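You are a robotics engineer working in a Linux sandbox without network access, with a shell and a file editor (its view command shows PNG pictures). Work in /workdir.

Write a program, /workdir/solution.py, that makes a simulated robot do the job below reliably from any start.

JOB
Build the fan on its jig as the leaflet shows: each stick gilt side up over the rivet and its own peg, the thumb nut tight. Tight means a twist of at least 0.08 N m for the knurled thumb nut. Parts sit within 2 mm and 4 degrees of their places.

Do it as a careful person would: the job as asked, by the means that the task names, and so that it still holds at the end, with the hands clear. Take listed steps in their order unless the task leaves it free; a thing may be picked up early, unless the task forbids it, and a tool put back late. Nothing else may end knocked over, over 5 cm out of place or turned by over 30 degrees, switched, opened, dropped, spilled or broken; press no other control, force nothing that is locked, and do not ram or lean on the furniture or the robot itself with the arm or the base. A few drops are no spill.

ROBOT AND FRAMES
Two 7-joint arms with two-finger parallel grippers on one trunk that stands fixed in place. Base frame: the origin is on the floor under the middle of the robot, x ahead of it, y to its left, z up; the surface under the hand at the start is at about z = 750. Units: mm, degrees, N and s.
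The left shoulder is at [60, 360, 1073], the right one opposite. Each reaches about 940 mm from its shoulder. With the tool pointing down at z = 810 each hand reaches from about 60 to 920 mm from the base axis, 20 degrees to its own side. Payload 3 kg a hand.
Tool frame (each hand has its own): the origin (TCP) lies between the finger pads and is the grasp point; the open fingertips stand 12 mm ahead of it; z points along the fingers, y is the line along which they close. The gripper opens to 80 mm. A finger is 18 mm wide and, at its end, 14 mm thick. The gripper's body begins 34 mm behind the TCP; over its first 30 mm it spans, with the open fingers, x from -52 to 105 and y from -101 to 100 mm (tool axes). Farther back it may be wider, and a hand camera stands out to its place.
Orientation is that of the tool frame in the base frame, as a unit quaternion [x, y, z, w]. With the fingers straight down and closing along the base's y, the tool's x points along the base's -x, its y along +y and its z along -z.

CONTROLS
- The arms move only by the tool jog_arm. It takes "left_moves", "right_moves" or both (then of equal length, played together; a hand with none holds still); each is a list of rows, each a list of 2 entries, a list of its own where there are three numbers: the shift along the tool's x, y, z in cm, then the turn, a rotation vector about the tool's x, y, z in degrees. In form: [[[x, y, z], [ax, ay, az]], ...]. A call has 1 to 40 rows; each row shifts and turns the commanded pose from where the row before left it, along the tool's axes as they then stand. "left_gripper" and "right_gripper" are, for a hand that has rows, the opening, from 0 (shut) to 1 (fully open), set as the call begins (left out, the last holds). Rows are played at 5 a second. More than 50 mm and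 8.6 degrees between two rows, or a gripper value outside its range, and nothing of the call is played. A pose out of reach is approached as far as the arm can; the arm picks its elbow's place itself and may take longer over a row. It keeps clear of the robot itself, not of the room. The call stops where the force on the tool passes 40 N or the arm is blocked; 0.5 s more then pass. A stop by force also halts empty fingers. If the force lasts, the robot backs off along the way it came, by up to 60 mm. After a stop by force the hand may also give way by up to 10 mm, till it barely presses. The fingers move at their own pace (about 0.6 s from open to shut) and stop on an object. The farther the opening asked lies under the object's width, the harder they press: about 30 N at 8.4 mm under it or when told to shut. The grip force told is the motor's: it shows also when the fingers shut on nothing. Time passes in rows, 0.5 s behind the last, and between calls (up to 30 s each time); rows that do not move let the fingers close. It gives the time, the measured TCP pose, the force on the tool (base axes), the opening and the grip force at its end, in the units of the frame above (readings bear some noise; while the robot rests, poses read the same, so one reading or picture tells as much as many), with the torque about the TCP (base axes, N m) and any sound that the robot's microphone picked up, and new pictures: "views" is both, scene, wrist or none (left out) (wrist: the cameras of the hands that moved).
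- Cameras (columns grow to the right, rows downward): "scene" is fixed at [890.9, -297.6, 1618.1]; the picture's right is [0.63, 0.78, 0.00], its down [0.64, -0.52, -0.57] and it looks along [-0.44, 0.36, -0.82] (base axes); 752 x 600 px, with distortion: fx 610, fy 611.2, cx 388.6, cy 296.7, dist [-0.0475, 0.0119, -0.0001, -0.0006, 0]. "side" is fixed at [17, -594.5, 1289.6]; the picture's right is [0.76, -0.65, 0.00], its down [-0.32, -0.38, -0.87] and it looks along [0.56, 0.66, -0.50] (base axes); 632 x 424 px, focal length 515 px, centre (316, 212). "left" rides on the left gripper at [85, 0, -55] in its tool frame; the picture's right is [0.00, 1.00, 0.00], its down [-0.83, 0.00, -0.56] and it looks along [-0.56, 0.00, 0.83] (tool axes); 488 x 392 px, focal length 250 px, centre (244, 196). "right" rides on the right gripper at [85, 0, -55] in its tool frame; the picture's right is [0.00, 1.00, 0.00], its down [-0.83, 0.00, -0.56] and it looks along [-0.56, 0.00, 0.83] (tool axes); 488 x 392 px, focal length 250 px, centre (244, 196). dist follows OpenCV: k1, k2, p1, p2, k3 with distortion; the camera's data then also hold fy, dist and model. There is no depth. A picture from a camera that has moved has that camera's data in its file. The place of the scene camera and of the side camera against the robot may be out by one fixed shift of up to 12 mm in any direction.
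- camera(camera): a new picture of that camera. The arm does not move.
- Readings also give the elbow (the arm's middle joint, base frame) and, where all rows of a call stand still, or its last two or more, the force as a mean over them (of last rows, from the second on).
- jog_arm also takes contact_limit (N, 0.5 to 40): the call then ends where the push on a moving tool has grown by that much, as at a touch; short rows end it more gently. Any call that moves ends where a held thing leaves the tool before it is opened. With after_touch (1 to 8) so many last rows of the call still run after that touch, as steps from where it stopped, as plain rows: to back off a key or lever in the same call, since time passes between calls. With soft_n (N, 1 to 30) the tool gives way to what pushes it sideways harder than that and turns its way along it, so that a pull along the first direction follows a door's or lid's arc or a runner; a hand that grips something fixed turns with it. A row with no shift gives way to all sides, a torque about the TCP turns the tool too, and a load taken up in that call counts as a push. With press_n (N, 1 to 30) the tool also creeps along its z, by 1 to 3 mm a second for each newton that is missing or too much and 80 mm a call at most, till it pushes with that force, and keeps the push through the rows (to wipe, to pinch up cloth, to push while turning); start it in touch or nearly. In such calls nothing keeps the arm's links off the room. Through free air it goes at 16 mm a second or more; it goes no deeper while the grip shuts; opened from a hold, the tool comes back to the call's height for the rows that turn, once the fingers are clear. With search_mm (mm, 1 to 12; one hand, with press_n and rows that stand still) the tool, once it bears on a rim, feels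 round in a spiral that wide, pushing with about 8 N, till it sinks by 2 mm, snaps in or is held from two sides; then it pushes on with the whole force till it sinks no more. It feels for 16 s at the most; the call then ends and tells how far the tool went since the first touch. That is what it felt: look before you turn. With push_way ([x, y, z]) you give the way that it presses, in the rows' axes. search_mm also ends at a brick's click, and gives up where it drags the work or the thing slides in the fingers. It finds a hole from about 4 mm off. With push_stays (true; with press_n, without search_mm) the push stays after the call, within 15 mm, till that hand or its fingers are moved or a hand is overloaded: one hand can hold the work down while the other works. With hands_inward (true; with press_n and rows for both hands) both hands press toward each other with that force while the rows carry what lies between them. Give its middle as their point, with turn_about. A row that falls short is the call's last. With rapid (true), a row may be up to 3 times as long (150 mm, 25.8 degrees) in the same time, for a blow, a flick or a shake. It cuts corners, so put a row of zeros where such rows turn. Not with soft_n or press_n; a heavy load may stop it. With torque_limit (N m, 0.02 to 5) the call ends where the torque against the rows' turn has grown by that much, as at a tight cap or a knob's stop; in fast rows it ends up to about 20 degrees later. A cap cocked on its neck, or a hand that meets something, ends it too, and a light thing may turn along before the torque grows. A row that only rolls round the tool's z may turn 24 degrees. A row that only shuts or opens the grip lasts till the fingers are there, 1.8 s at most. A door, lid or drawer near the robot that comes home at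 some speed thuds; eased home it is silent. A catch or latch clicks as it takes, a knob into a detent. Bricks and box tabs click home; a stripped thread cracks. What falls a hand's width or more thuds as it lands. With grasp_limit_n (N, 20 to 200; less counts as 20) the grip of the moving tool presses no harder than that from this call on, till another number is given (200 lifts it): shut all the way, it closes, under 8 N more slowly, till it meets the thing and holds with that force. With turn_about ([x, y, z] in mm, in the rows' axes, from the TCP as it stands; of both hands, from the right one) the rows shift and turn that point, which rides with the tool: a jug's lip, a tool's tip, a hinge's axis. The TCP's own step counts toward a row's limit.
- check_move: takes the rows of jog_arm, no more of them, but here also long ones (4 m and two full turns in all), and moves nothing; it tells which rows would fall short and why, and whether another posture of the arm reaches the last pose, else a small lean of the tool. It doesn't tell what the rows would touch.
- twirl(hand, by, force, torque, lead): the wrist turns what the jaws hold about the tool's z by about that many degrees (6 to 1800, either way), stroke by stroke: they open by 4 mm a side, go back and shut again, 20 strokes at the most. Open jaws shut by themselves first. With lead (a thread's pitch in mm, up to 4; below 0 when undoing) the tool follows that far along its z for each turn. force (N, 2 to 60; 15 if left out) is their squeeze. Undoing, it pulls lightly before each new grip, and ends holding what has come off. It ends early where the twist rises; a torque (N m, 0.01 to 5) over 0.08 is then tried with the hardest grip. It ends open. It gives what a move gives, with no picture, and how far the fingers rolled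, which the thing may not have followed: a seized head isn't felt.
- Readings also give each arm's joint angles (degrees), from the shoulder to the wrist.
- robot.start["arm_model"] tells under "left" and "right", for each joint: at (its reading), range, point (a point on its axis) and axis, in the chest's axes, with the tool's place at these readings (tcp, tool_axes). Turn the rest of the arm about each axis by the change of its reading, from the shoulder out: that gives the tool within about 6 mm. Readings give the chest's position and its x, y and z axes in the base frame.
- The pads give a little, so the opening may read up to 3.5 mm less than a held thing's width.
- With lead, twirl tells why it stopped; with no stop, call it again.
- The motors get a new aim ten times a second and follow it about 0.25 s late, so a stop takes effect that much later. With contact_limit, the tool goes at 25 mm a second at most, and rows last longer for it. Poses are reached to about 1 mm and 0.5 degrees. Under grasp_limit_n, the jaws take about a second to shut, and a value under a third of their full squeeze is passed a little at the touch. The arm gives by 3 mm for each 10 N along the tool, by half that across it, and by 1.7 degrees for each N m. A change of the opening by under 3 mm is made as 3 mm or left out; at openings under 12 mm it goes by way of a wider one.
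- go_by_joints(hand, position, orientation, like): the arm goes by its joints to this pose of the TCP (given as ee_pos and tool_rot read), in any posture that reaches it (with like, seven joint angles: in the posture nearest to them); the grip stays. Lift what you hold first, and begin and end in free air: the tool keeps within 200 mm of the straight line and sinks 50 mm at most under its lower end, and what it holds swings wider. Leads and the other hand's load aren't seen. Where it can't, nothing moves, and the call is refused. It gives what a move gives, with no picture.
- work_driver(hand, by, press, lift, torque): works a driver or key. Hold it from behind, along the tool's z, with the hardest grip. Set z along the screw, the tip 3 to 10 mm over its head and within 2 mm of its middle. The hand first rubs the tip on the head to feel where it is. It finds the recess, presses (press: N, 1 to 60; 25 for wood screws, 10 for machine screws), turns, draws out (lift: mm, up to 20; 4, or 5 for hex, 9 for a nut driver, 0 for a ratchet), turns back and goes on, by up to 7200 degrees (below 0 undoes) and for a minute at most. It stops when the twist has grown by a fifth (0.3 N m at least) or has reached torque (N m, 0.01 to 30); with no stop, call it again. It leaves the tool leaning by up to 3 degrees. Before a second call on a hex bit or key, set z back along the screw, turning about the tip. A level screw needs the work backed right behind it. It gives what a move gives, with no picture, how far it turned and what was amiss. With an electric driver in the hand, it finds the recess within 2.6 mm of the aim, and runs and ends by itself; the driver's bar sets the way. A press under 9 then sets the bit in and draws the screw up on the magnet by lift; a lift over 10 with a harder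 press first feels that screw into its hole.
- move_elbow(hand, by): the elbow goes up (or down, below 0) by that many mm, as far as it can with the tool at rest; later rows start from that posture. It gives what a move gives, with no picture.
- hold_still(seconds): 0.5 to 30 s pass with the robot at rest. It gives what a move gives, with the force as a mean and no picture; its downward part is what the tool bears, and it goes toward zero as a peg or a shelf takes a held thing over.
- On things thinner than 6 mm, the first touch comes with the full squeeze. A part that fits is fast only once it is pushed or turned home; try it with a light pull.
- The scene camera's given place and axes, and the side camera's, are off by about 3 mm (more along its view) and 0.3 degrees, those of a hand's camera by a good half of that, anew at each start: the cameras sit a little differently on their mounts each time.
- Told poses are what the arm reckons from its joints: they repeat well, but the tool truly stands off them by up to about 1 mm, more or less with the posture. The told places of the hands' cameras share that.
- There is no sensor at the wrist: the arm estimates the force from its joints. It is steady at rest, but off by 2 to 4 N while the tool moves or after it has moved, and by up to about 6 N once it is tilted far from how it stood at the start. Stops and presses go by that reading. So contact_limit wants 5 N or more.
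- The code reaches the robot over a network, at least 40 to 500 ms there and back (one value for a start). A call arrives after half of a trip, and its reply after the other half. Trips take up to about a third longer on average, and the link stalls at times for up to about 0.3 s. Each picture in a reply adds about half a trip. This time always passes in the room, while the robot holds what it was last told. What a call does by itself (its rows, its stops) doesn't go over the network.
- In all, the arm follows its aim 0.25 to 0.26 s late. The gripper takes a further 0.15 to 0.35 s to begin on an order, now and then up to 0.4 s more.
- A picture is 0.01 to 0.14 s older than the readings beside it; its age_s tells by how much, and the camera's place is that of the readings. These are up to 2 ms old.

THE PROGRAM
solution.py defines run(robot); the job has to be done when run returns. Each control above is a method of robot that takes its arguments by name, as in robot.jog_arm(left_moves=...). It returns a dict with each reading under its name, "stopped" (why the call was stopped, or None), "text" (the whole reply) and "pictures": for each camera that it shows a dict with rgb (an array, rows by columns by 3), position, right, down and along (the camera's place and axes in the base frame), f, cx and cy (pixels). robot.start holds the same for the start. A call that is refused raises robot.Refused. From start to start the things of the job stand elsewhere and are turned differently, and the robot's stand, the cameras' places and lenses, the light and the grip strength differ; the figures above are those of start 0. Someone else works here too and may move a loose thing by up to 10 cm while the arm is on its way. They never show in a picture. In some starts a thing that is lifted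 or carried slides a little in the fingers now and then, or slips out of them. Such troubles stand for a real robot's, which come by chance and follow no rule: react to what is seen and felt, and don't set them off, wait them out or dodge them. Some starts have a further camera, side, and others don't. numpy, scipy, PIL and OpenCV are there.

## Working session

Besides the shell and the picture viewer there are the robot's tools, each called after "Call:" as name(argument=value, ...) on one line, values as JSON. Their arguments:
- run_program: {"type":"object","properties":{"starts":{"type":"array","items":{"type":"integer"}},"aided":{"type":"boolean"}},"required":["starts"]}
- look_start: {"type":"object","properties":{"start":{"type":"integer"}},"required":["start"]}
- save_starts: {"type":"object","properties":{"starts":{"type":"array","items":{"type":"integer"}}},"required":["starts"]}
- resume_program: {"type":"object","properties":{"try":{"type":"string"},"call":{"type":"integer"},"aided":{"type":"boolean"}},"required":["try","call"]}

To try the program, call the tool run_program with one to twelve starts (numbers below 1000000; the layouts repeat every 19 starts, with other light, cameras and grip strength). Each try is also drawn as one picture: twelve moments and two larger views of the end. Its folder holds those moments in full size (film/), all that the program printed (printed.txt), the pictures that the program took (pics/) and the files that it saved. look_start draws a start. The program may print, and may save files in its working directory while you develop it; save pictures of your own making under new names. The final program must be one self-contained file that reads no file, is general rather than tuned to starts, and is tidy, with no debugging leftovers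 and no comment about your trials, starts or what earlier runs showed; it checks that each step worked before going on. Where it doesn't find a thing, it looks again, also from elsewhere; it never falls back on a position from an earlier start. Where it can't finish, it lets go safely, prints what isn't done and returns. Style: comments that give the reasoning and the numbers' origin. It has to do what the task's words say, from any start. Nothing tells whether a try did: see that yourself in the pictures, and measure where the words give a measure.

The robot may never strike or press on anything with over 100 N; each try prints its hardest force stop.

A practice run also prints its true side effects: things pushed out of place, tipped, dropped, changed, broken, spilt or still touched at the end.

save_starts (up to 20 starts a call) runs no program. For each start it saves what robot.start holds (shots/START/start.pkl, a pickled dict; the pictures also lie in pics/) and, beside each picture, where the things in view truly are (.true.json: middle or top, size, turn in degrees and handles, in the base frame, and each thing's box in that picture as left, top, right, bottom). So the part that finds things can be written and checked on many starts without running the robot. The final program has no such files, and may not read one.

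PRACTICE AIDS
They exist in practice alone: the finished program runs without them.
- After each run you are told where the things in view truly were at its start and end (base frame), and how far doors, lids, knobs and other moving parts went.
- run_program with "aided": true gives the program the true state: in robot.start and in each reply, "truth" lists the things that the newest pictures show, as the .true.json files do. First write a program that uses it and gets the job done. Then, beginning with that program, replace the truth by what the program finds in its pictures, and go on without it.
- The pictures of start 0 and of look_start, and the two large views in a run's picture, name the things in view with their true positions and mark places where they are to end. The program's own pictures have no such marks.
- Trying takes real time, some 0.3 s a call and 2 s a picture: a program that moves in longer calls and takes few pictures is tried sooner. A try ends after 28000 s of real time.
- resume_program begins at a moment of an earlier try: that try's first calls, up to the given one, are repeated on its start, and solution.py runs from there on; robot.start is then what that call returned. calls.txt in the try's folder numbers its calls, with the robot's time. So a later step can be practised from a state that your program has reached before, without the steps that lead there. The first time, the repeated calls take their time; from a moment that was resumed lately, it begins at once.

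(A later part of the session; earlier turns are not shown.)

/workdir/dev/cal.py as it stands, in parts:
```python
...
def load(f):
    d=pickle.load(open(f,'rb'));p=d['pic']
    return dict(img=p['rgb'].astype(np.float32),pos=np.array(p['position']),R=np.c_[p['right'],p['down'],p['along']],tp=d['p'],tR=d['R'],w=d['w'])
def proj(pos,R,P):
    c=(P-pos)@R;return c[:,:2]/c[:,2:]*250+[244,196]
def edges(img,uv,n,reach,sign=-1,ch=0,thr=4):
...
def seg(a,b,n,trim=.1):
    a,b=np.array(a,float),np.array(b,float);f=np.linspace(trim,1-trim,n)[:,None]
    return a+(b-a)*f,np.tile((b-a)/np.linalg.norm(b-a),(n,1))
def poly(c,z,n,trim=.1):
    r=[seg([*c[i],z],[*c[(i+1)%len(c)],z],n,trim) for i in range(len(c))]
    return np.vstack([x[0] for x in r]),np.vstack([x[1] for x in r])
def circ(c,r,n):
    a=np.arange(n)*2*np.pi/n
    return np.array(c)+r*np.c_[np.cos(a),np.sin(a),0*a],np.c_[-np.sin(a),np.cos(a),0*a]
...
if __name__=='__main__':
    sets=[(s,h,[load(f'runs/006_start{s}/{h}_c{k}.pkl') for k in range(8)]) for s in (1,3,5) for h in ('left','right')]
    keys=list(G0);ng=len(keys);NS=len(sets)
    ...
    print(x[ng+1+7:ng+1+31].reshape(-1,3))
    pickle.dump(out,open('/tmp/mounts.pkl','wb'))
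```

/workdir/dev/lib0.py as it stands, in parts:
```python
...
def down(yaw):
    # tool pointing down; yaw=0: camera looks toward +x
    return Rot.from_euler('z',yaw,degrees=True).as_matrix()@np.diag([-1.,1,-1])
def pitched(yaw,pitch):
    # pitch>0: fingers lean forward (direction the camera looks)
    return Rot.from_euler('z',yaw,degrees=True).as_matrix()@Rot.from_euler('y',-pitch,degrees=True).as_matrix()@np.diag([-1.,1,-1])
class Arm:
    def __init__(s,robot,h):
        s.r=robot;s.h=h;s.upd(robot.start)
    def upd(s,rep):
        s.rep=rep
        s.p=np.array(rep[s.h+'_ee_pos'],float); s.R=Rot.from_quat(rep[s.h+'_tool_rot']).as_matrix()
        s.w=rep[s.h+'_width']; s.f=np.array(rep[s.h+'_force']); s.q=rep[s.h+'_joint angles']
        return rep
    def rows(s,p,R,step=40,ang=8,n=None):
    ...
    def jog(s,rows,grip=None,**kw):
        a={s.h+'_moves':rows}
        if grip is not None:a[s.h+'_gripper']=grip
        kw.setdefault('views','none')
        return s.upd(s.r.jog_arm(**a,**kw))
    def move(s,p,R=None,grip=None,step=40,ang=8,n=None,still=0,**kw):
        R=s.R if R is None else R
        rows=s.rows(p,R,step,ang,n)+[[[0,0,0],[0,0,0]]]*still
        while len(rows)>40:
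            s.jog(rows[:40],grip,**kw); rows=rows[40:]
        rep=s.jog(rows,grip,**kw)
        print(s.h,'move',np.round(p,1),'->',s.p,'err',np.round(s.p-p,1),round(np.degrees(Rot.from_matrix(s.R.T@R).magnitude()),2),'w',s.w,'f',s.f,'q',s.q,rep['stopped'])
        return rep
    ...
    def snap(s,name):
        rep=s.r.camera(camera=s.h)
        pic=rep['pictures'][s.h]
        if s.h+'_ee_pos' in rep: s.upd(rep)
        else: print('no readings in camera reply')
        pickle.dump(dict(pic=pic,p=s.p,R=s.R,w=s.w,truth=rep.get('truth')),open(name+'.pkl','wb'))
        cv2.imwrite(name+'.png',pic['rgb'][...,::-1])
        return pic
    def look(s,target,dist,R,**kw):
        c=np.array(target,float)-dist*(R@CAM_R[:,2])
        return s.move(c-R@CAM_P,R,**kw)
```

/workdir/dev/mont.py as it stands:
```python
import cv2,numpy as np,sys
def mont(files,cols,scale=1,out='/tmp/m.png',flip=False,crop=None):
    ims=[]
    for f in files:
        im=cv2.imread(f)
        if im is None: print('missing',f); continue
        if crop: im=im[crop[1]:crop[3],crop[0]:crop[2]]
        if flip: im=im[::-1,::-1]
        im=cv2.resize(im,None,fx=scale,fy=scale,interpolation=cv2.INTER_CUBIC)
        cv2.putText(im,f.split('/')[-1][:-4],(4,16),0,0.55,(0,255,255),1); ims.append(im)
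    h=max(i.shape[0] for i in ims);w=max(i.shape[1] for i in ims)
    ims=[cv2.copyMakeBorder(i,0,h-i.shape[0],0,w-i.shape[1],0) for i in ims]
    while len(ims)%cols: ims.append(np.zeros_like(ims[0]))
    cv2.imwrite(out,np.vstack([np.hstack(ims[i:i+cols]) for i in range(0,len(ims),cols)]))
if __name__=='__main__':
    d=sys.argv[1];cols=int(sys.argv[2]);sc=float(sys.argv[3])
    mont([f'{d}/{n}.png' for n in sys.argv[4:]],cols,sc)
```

View /tmp/m.png

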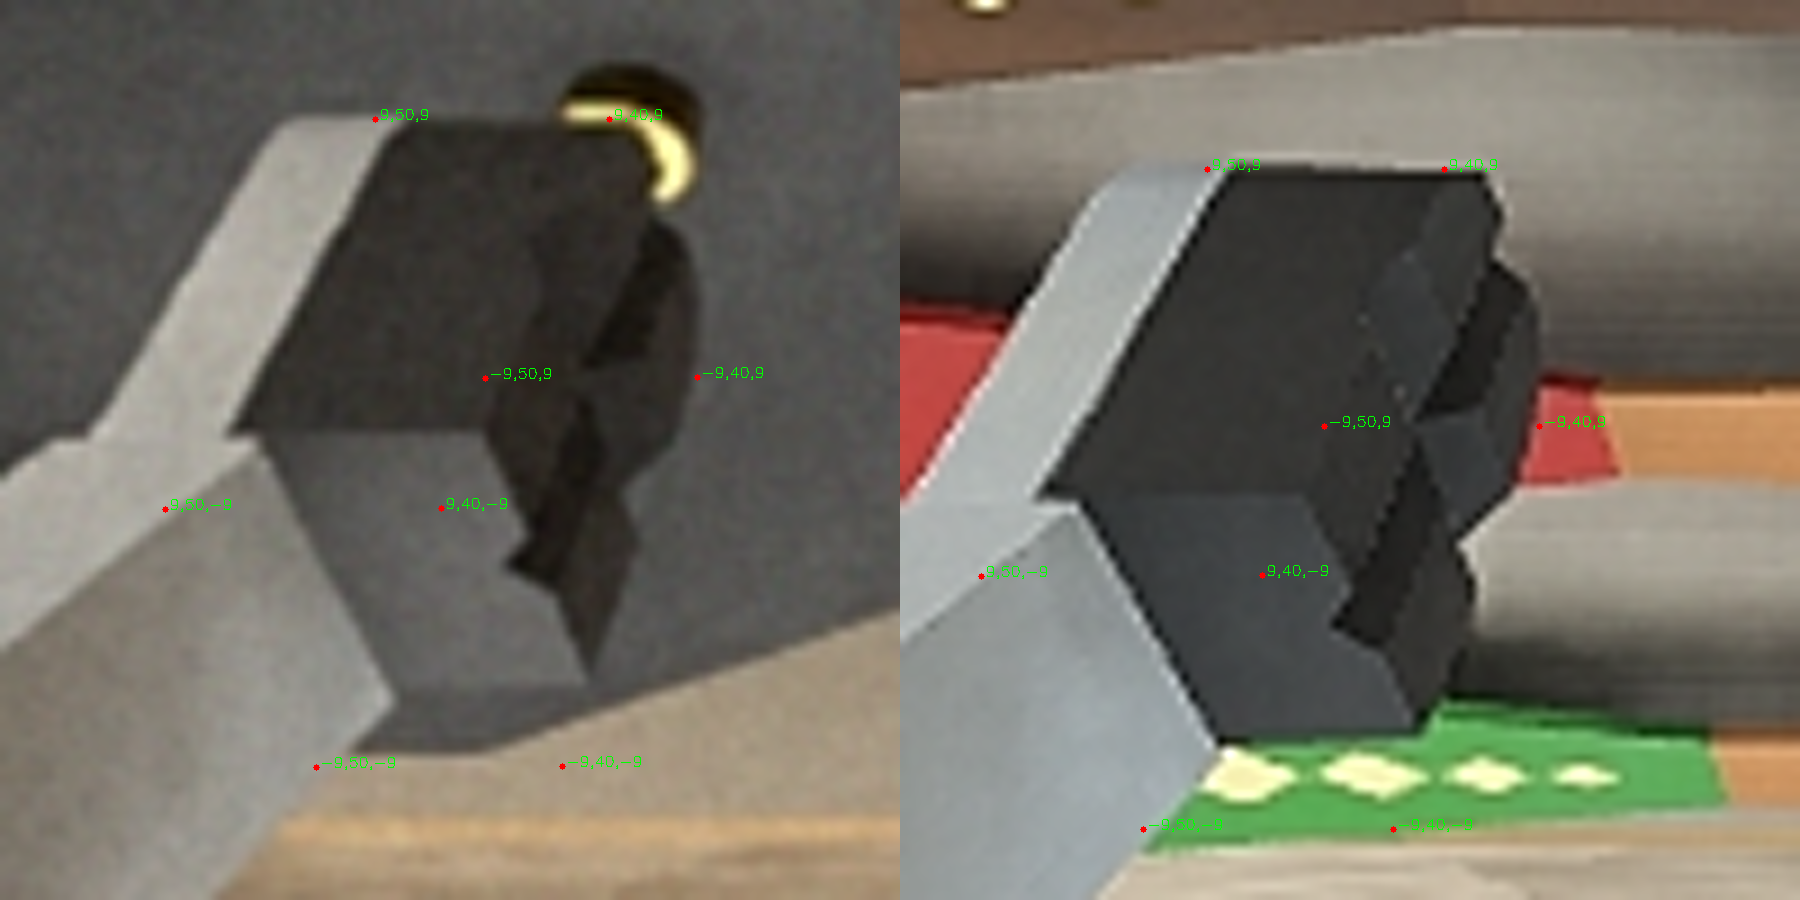

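```bash
cd /workdir; cat > /tmp/t.py <<'EOF'
import sys;sys.path.insert(0,'dev')
from cal import *
al=np.array([-0.5627,0,0.8267]);al/=np.linalg.norm(al);M=np.c_[[0,1,0],np.cross(al,[0,1,0]),al]
out=pickle.load(open('/tmp/mounts.pkl','rb'))
def back(pos,R,uv,ax,val):
    d=np.c_[(uv-[244,196])/250,np.ones(len(uv))]@R.T
    return pos+d*((val-pos[ax])/d[:,ax])[:,None]
for (s,h),x in out.items():
    R=M@Rot.from_rotvec(np.radians(x[3:6])).as_matrix();pos=[85,0,-55]+x[:3]
    res={}
    for k in range(8):
        v=load(f'runs/006_start{s}/{h}_c{k}.pkl');w=v['w']/2
        for sg in (1,-1):
            for name,a,b,o,ax in (('side',[9,w+8.7,7.5],[9,w+8,-3.5],[0,1,0],0),('tip',[9,w+7.5,9],[9,w,9],[0,0,1],0),('rear',[7,w+7,-5.7],[-6,w+7.5,-5.7],[0,1,0],2)):
                P,T=seg(np.array(a)*[1,sg,1],np.array(b)*[1,sg,1],8,0);O=np.array(o)*[1,sg,1]
                uv=proj(pos,R,P);t=proj(pos,R,P+T*.1)-uv;t/=np.linalg.norm(t,axis=1)[:,None]
                n=np.c_[t[:,1],-t[:,0]];n*=np.sign(((proj(pos,R,P+O*.1)-uv)*n).sum(1))[:,None]
                m,ok=edges(v['img'],uv,n,3,1,1,thr=10)
                if ok.sum()>6:
                    Q=back(pos,R,m[ok],ax,P[0,ax]);Q[:,1]=Q[:,1]*sg-w
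                    if name=='side': c=np.polyfit(Q[:,2],Q[:,1],1);val=np.polyval(c,[7.5,-3.5])
                    if name=='tip': c=np.polyfit(Q[:,1],Q[:,2],1);val=np.polyval(c,[7.5,0])
                    if name=='rear': c=np.polyfit(Q[:,0],Q[:,1],1);val=np.polyval(c,[7,-6])
                    res.setdefault((name,sg),[]).append(val)
    print(s,h,' '.join(f'{k[0]}{k[1]} {np.median(v,0)}' for k,v in sorted(res.items())))
ims=[]
for k in ('f80','f40','f16'):
    s,h=5,'right'
    v=load(f'runs/006_start{s}/{h}_{k}.pkl');x=out[s,h];S=2;w=v['w']/2
    im=cv2.resize(v['img'][...,::-1].astype(np.uint8),None,fx=S,fy=S,interpolation=cv2.INTER_CUBIC)
    R=M@Rot.from_rotvec(np.radians(x[3:6])).as_matrix()
    for sg in (1,-1):
      for lo,hi in (((10,-2.5,14),(-7,-2.5,14)),((-5,7,15),(-34,14,34))):
        pts=np.array([[X,sg*(w+Y),Z] for Z,y0,y1 in (lo,hi) for Y in (y0,y1) for X in (-9,10)])
        u=(proj([85,0,-55]+x[:3],R,pts)+.5)*S
        cv2.polylines(im,[cv2.convexHull(u.astype(np.int32))],True,(0,255,0))
    ims.append(im[460:])
cv2.imwrite('/tmp/m.png',np.vstack(ims))
EOF
python3 /tmp/t.py
```

```text
1 left rear-1 [7.96 7.89] rear1 [8.01 8.08] side1 [9.1  9.19] tip-1 [9.39 9.31] tip1 [9.41 9.13]
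1 right rear-1 [8.28 8.37] side-1 [9.18 9.27] tip-1 [9.27 8.94] tip1 [9.09 9.04]
3 left side-1 [9.2  9.28] tip-1 [9.01 8.96] tip1 [8.81 8.7 ]
3 right side-1 [9.18 9.28] side1 [9.17 9.31] tip-1 [9.13 8.78] tip1 [8.98 8.92]
5 left rear-1 [8.13 8.07] rear1 [8.28 8.33] side-1 [9.09 9.16] side1 [9.32 9.45] tip-1 [9.26 9.14] tip1 [9.37 9.11]
5 right rear1 [8.33 8.32] side1 [9.28 9.36] tip-1 [9.25 8.89] tip1 [9.39 9.25]
```

View /tmp/m.png

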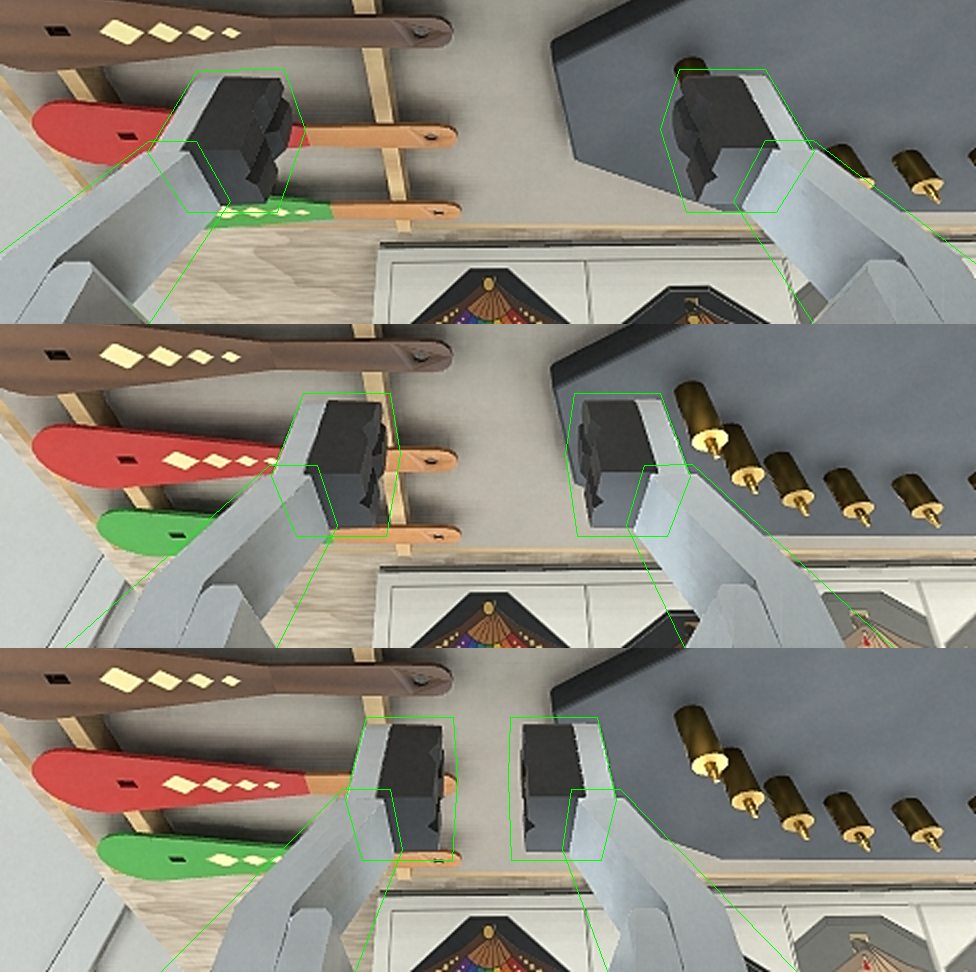

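```bash
cd /workdir; python3 -c "
import sys; sys.path.insert(0,'dev')
from mont import mont
mont([f'shots/{s}/pics/000_scene.png' for s in (1,13,16,7)],2,1)"
```

```text
(no output)
```

View /tmp/m.png

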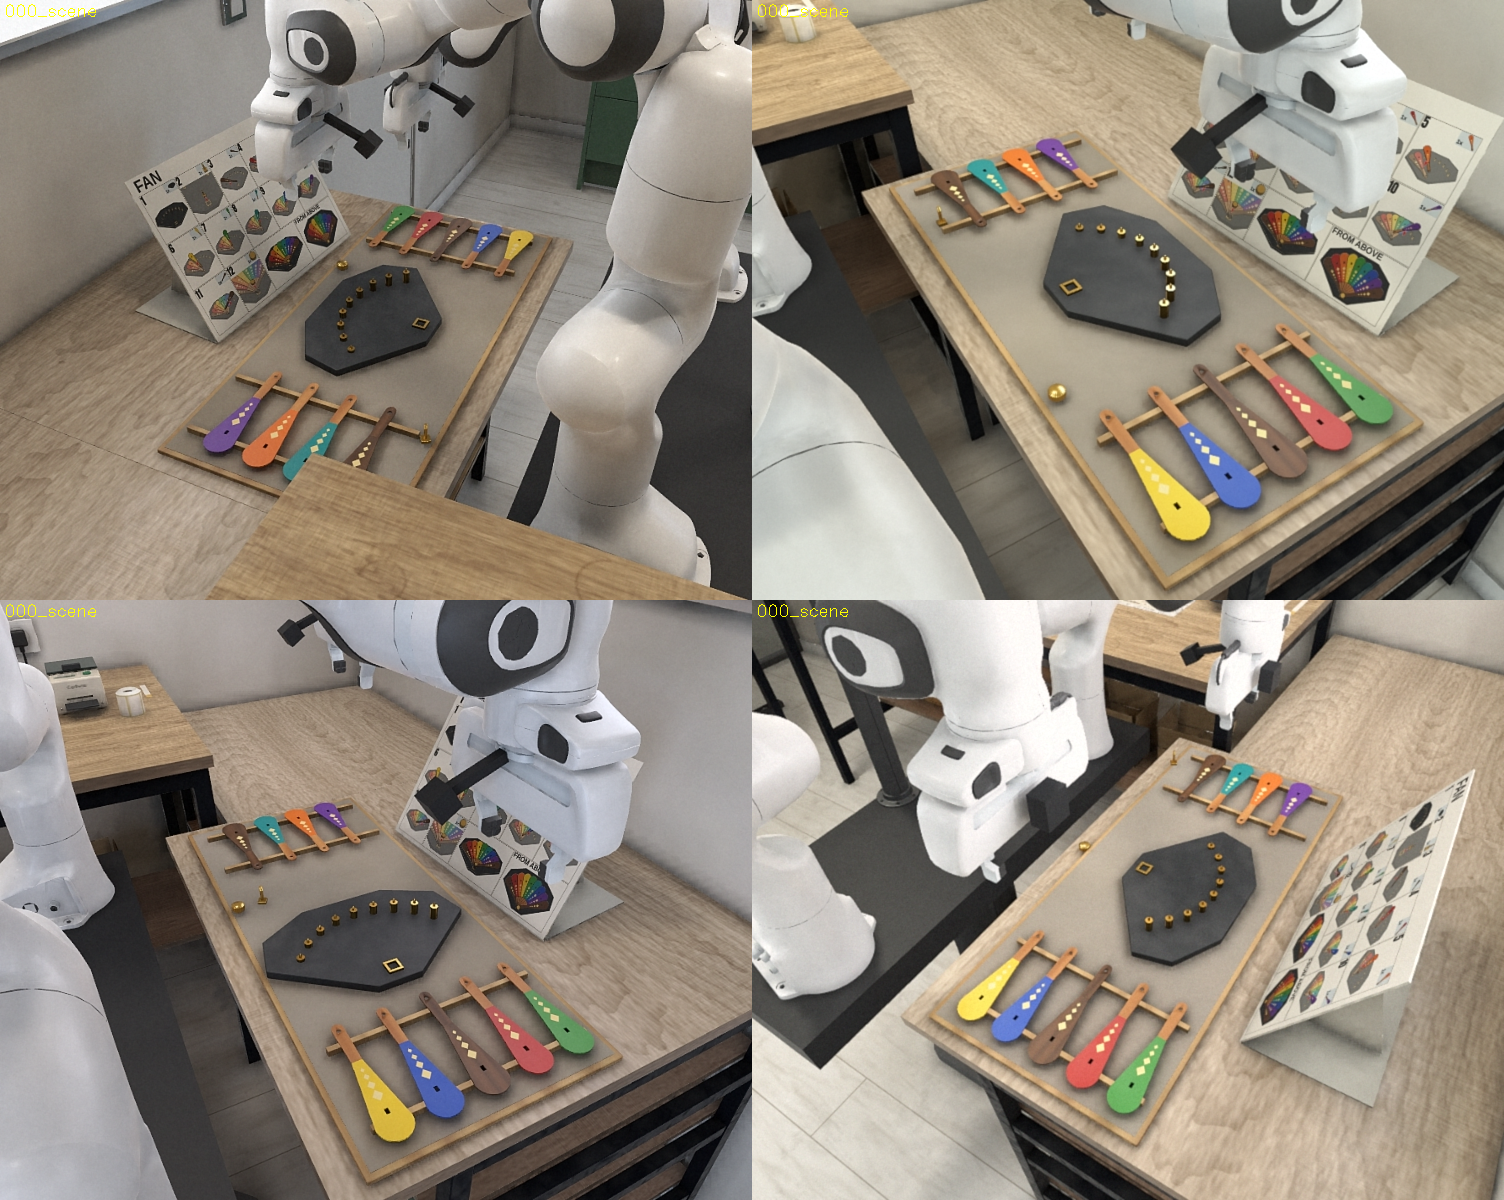

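```bash
cd /workdir; cat > /tmp/t.py <<'EOF'
import pickle,numpy as np,cv2
np.set_printoptions(suppress=True,precision=0)
def ray(s,u,v):
    p=pickle.load(open(f'shots/{s}/start.pkl','rb'))['pictures']['scene']
    K=np.array([[p['f'],0,p['cx']],[0,p.get('fy',p['f']),p['cy']],[0,0,1]])
    x=cv2.undistortPoints(np.array([[[u,v]]],float),K,np.array(p.get('dist',np.zeros(5)),float))[0,0]
    d=x[0]*p['right']+x[1]*p['down']+p['along'];return p['position'],d/np.linalg.norm(d)
def tri(rs):
    A=sum(np.eye(3)-np.outer(d,d) for p,d in rs);b=sum((np.eye(3)-np.outer(d,d))@p for p,d in rs);return np.linalg.solve(A,b)
def onz(r,z):return r[0]+r[1]*(z-r[0][2])/r[1][2]
print('side table corner',tri([ray(1,309,457),ray(13,912-752,92),ray(16,213,755-600)]))
print('table corners',onz(ray(13,862-752,190),750),onz(ray(7,904-752,1015-600),750),onz(ray(1,573,238),750),onz(ray(16,166,837-600),750))
print('board',onz(ray(7,932-752,1015-600),759),onz(ray(7,1135-752,1138-600),759))
print('leaflet1 foot',onz(ray(1,219,341),750),onz(ray(1,351,240),750))
r=ray(1,125,180);print('top',onz(r,1015))
print('rail ends',onz(ray(1,236,377),769),onz(ray(1,421,433),769),onz(ray(1,188,428),769),onz(ray(1,366,239),769),onz(ray(1,514,272),769))
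EOF
python3 /tmp/t.py
```

```text
side table corner [375. 494. 891.]
table corners [261. 483. 750.] [ 247. -371.  750.] [ 259. -385.  750.] [242. 474. 750.]
board [ 288. -351.  759.] [ 633. -347.  759.]
leaflet1 foot [724. 208. 750.] [ 673. -187.  750.]
top [ 872.  197. 1015.]
rail ends [631. 293. 769.] [322. 287. 769.] [630. 417. 769.] [ 632. -174.  769.] [ 326. -179.  769.]
```

```bash
cd /workdir; python3 - <<'EOF'
s=open('dev/lib0.py').read()
s=s.replace("""        rep=s.r.camera(camera=s.h)
""","""        rep=s.jog([[[0,0,0],[0,0,0]]]*2,views='wrist')
""").replace("print(","log(")
s=s.replace("class Arm:","""def log(*a):
    with open('log.txt','a') as f: print(*a,file=f)
class Arm:""")
open('dev/lib0.py','w').write(s)
EOF
cat > dev/e6.py <<'EOF'
def run(robot):
    L=Arm(robot,'left');Rr=Arm(robot,'right')
    Rr.move([480,-200,950],down(0),grip=.3,still=3)
    L.move([480,250,1020],down(-90))
    L.look([470,-200,1010],330,pitched(-90,55.8),still=3);L.snap('side');Rr.snap('r0')
    Rr.move([480,-200,950],down(90),still=3);L.snap('front');Rr.snap('r1')
    L.move([480,250,1020],down(-90))
    L.move([480,300,1020],down(60))
    L.move([420,330,950],down(90));L.snap('t0')
    L.move([350,380,930],down(90));L.snap('t1')
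    L.move([480,380,930],down(120));L.snap('t2')
EOF
cat dev/lib0.py dev/e6.py > solution.py
```

```text
(no output)
```

Call:
run_program(starts=[17], aided=true)

```text
start 17: the program ran to its end; ended at 29 s after 16 calls; force stops 0; side effects: none; picture: runs/007_start17/film.png
truly, at the start (base frame, mm): fan jig middle [493.0, 50.0, 780.0], turned -90.0 degrees; fan rivet middle [306.0, 436.0, 775.0], turned 163.0 degrees; fan guard stick middle [373.0, 347.0, 770.0], turned 90.0 degrees; red fan stick middle [538.0, -246.0, 770.0], turned -90.0 degrees; orange fan stick middle [503.0, 347.0, 770.0], turned 90.0 degrees; yellow fan stick middle [343.0, -246.0, 770.0], turned -90.0 degrees; green fan stick middle [603.0, -246.0, 770.0], turned -90.0 degrees; teal fan stick middle [438.0, 347.0, 770.0], turned 90.0 degrees; blue fan stick middle [408.0, -246.0, 770.0], turned -90.0 degrees; purple fan stick middle [568.0, 347.0, 770.0], turned 90.0 degrees; fan guard stick middle [473.0, -246.0, 770.0], turned -90.0 degrees; knurled thumb nut middle [308.0, 92.0, 766.0], turned -101.0 degrees; fan leaflet middle [786.0, 104.0, 883.0], turned -90.0 degrees; fan kit board middle [468.0, 50.0, 759.0], turned -90.0 degrees
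truly, at the end (base frame, mm): fan jig middle [493.0, 50.0, 780.0], turned -90.0 degrees; fan rivet middle [306.0, 436.0, 775.0], turned 163.0 degrees; fan guard stick middle [373.0, 347.0, 770.0], turned 90.0 degrees; red fan stick middle [538.0, -246.0, 770.0], turned -90.0 degrees; orange fan stick middle [503.0, 347.0, 770.0], turned 90.0 degrees; yellow fan stick middle [343.0, -246.0, 770.0], turned -90.0 degrees; green fan stick middle [603.0, -246.0, 770.0], turned -90.0 degrees; teal fan stick middle [438.0, 347.0, 770.0], turned 90.0 degrees; blue fan stick middle [408.0, -246.0, 770.0], turned -90.0 degrees; purple fan stick middle [568.0, 347.0, 770.0], turned 90.0 degrees; fan guard stick middle [473.0, -246.0, 770.0], turned -90.0 degrees; knurled thumb nut middle [308.0, 92.0, 766.0], turned -101.0 degrees; fan kit board middle [468.0, 50.0, 759.0], turned -90.0 degrees; fan leaflet middle [786.0, 104.0, 883.0], turned -90.0 degrees
```

```bash
cd /workdir; cat > /tmp/t.py <<'EOF'
import sys;sys.path.insert(0,'dev')
from cal import *
ims=[]
for n,r,ax in (('side','r0',0),('front','r1',1)):
    v=load(f'runs/007_start17/{n}.pkl');r=load(f'runs/007_start17/{r}.pkl')
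    S=2.5;a,z=np.meshgrid(np.arange(-170,170,1/S),np.arange(-260,30,1/S))
    P=np.zeros(a.shape+(3,));P[...,ax]=a;P[...,2]=z
    uv=proj(v['pos'],v['R'],(P.reshape(-1,3)@r['tR'].T+r['tp'])).reshape(a.shape+(2,)).astype(np.float32)
    im=cv2.remap(v['img'][...,::-1].astype(np.uint8),uv[...,0],uv[...,1],cv2.INTER_CUBIC)
    for g in range(-160,170,20):
        x=int((g+170)*S);cv2.line(im,(x,0),(x,2000),(0,160,0),1);cv2.putText(im,str(g),(x+1,12),0,.4,(0,0,255))
    for g in range(-260,30,20):
        y=int((g+260)*S);cv2.line(im,(0,y),(2000,y),(0,160,0),1);cv2.putText(im,str(g),(0,y-2),0,.4,(0,0,255))
    ims.append(im)
t=np.hstack([cv2.imread(f'runs/007_start17/t{k}.png') for k in range(3)])
top=np.hstack(ims);t=cv2.copyMakeBorder(t,0,0,0,top.shape[1]-t.shape[1],0)
cv2.imwrite('/tmp/m.png',np.vstack([top,t]))
EOF
python3 /tmp/t.py
```

```text
(no output)
```

View /tmp/m.png

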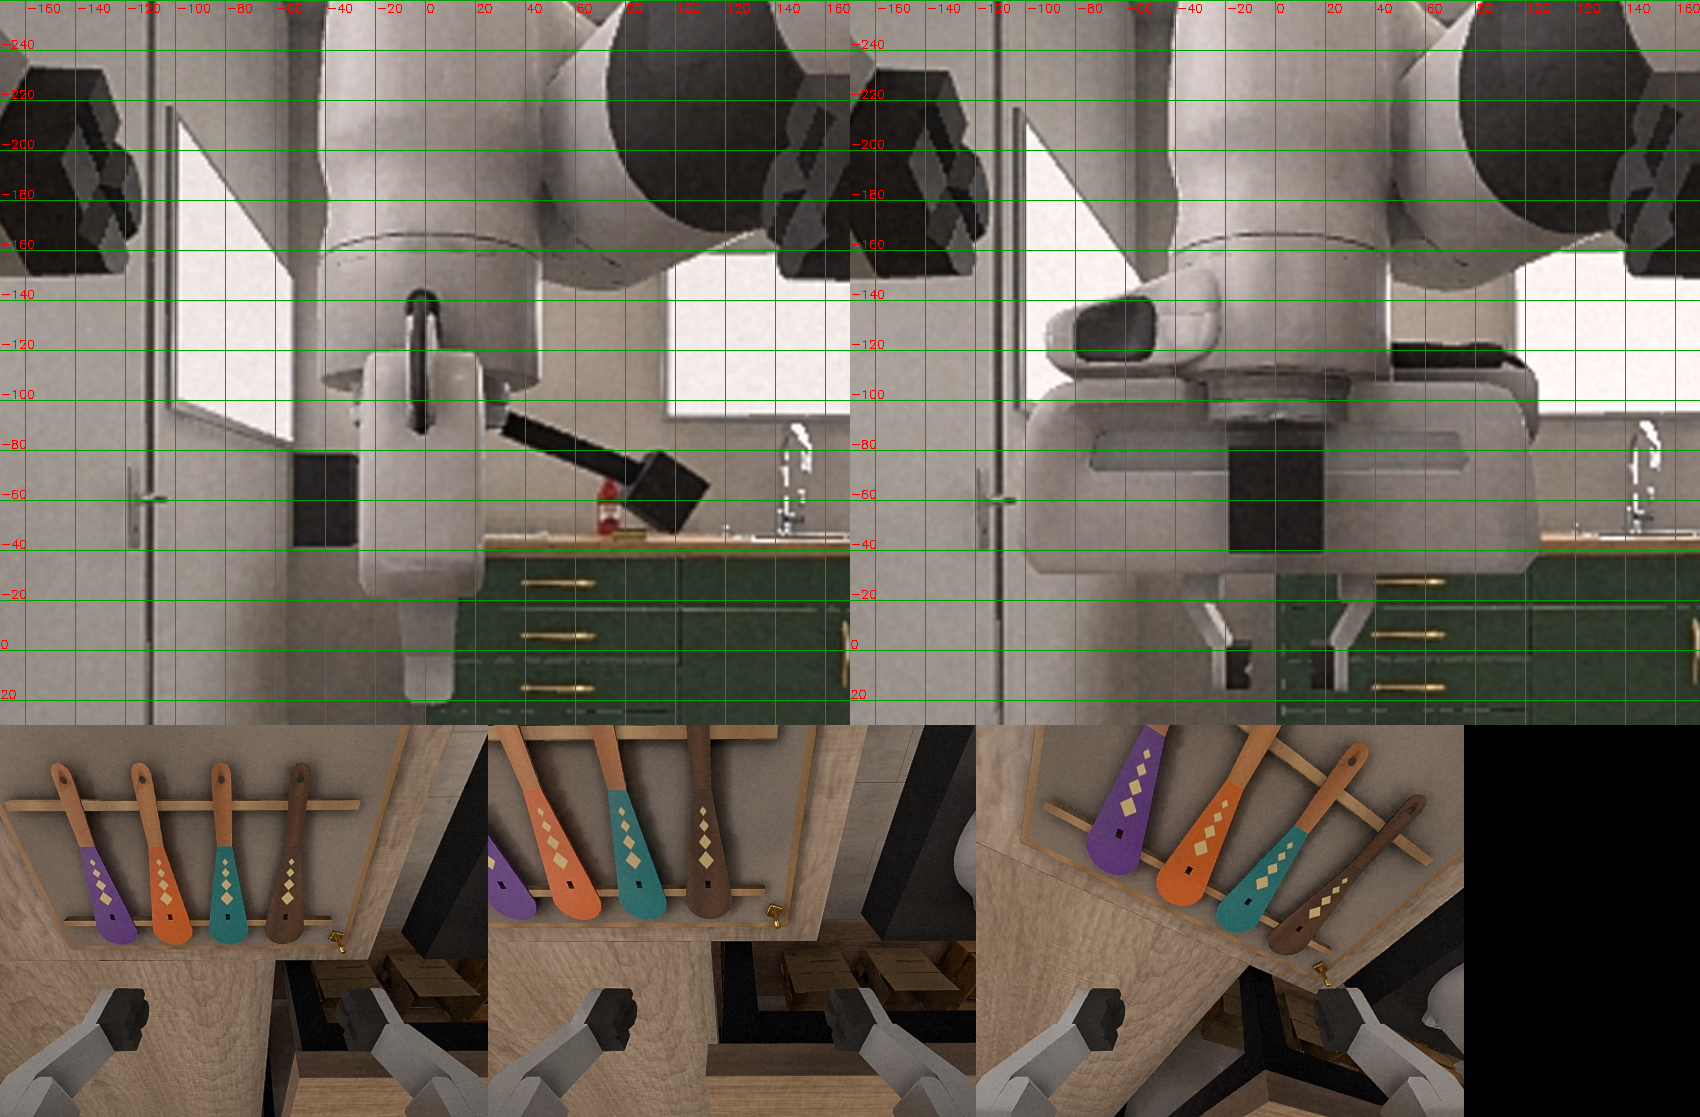

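```bash
cd /workdir; cat > /tmp/t.py <<'EOF'
import sys;sys.path.insert(0,'dev')
from cal import *
def ray(v,u,w):
    d=v['R']@np.array([(u-244)/250,(w-196)/250,1]);return v['pos'],d/np.linalg.norm(d)
def tri(rs):
    A=sum(np.eye(3)-np.outer(d,d) for p,d in rs);b=sum((np.eye(3)-np.outer(d,d))@p for p,d in rs);return np.linalg.solve(A,b)
def onz(r,z):return r[0]+r[1]*(z-r[0][2])/r[1][2]
t=[load(f'runs/007_start17/t{k}.pkl') for k in range(3)]
print('top corner',tri([ray(t[0],298,353),ray(t[1],220,351),ray(t[2],1268-976,1070-725)]))
print('lower',tri([ray(t[0],295,323),ray(t[1],221,319)]))
print('table notch',onz(ray(t[1],231,216),750),onz(ray(t[1],329,215),750),onz(ray(t[0],275,235),750),onz(ray(t[0],368,234),750))
# stick
def stick(g):
    parts=[]
    parts.append(seg([5,-g['hw'],2],[50,-g['hw'],2],10,0));parts.append(seg([50,g['hw'],2],[5,g['hw'],2],10,0))
    parts.append(seg([g['x0'],-g['hw'],2],[g['x1'],-g['w1'],2],14,.06));parts.append(seg([g['x1'],g['w1'],2],[g['x0'],g['hw'],2],14,.06))
    a=np.radians(np.linspace(-85,85,15));parts.append((np.c_[g['tc']+g['tr']*np.cos(a),g['tw']*np.sin(a),2+0*a],np.c_[-np.sin(a),np.cos(a),0*a]))
    a=np.radians(np.linspace(100,260,9));parts.append((np.c_[g['ec']+g['er']*np.cos(a),g['hw']*np.sin(a),2+0*a],np.c_[-np.sin(a),np.cos(a),0*a]))
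    p=circ([0,0,2],g['hr'],12);parts.append((p[0][np.abs(p[0][:,1])>1],-p[1][np.abs(p[0][:,1])>1]))
    parts.append(poly([(g['s0'],g['sw']),(g['s1'],g['sw']),(g['s1'],-g['sw']),(g['s0'],-g['sw'])],2,2,.35))
    for i in range(4):
        c,l,w=g[f'c{i}'],g[f'l{i}'],g[f'd{i}'];parts.append(poly([(c-l,0),(c,-w),(c+l,0),(c,w)],2,3,.3))
    return np.vstack([p[0] for p in parts]),np.vstack([p[1] for p in parts])
G=dict(hw=8,x0=55,x1=148,w1=22.7,tc=152,tr=23,tw=23,ec=-4,er=8,hr=2.9,s0=131,s1=139,sw=2.5,c0=70.4,l0=3.6,d0=2.8,c1=81.8,l1=4.7,d1=3.9,c2=95.1,l2=6.4,d2=5.3,c3=111.3,l3=8.2,d3=6.7)
keys=list(G);V=[load('runs/003_start0/st0.pkl'),load('runs/003_start0/st1.pkl'),load('runs/003_start0/st0.pkl')]
x=np.r_[list(G.values()),473,-115,769,0,408,-115,769,0,408,-115,769,0];ng=len(keys)
def W(x,k):
    P,T=stick(dict(zip(keys,x)));p=x[ng+4*k:ng+4*k+4];R=Rot.from_euler('z',p[3]-90,degrees=True).as_matrix();return P@R.T+p[:3],T@R.T
for reach in (5,3,2,1.5,1.5):
    obs=[]
    for k,v in enumerate(V[:2]):
        P,T=W(x,k);uv=proj(v['pos'],v['R'],P);t=proj(v['pos'],v['R'],P+T*.1)-uv;t/=np.linalg.norm(t,axis=1)[:,None];n=np.c_[t[:,1],-t[:,0]]
        ch=0 if k==1 else 0
        best=None
        img=v['img'];f=(img[...,0]-img[...,2])[...,None]
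        m1,o1=edges(f,uv,n,reach,1,0);m2,o2=edges(f,uv,n,reach,-1,0)
        use=np.where(o1&(~o2|(np.linalg.norm(m1-uv,axis=1)<np.linalg.norm(m2-uv,axis=1))),1,0)
        m=np.where(use[:,None],m1,m2);ok=o1|o2;obs.append((k,ok,m[ok],n[ok]))
    def res(x):
        r=np.concatenate([((proj(V[k]['pos'],V[k]['R'],W(x,k)[0][ok])-m)*n).sum(1)/.3 for k,ok,m,n in obs]);g=dict(zip(keys,x))
        return np.r_[np.sign(r)*np.sqrt(2*np.log1p(r**2/2)),((g['s0']+g['s1'])/2-135)*3,(g['tc']+g['tr']-175)*10,(g['ec']-g['er']+12)*10,(x[:ng]-list(G.values()))/3]
    x=least_squares(res,x).x
print(dict(zip(keys,np.round(x[:ng],2).tolist())),x[ng:])
v=V[1];S=4;im=cv2.resize(v['img'][...,::-1].astype(np.uint8),None,fx=S,fy=S,interpolation=cv2.INTER_CUBIC)
for u in proj(v['pos'],v['R'],W(x,1)[0]):cv2.circle(im,tuple(((u+.5)*S).astype(int).tolist()),1,(0,255,0),-1)
cv2.imwrite('/tmp/m.png',im[600:1000,270:1700])
EOF
python3 /tmp/t.py
```

```text
top corner [370.08 488.8  890.01]
lower [368.66 490.67 870.91]
table notch [365.38 483.05 750.  ] [248.25 482.19 750.  ] [376.5 482.4 750. ] [248.79 481.32 750.  ]
{'hw': 7.76, 'x0': 58.74, 'x1': 148.0, 'w1': 22.53, 'tc': 151.84, 'tr': 23.17, 'tw': 23.04, 'ec': -4.47, 'er': 7.51, 'hr': 2.74, 's0': 131.24, 's1': 138.61, 'sw': 2.35, 'c0': 70.33, 'l0': 4.11, 'd0': 2.93, 'c1': 81.54, 'l1': 5.1, 'd1': 4.31, 'c2': 94.91, 'l2': 6.75, 'd2': 5.49, 'c3': 111.13, 'l3': 8.41, 'd3': 7.15} [ 4.73e+02 -1.15e+02  7.70e+02 -1.42e-01  4.08e+02 -1.15e+02  7.70e+02 -1.26e-01  1.37e+13  2.02e+14  2.95e+14  1.95e+14]
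```

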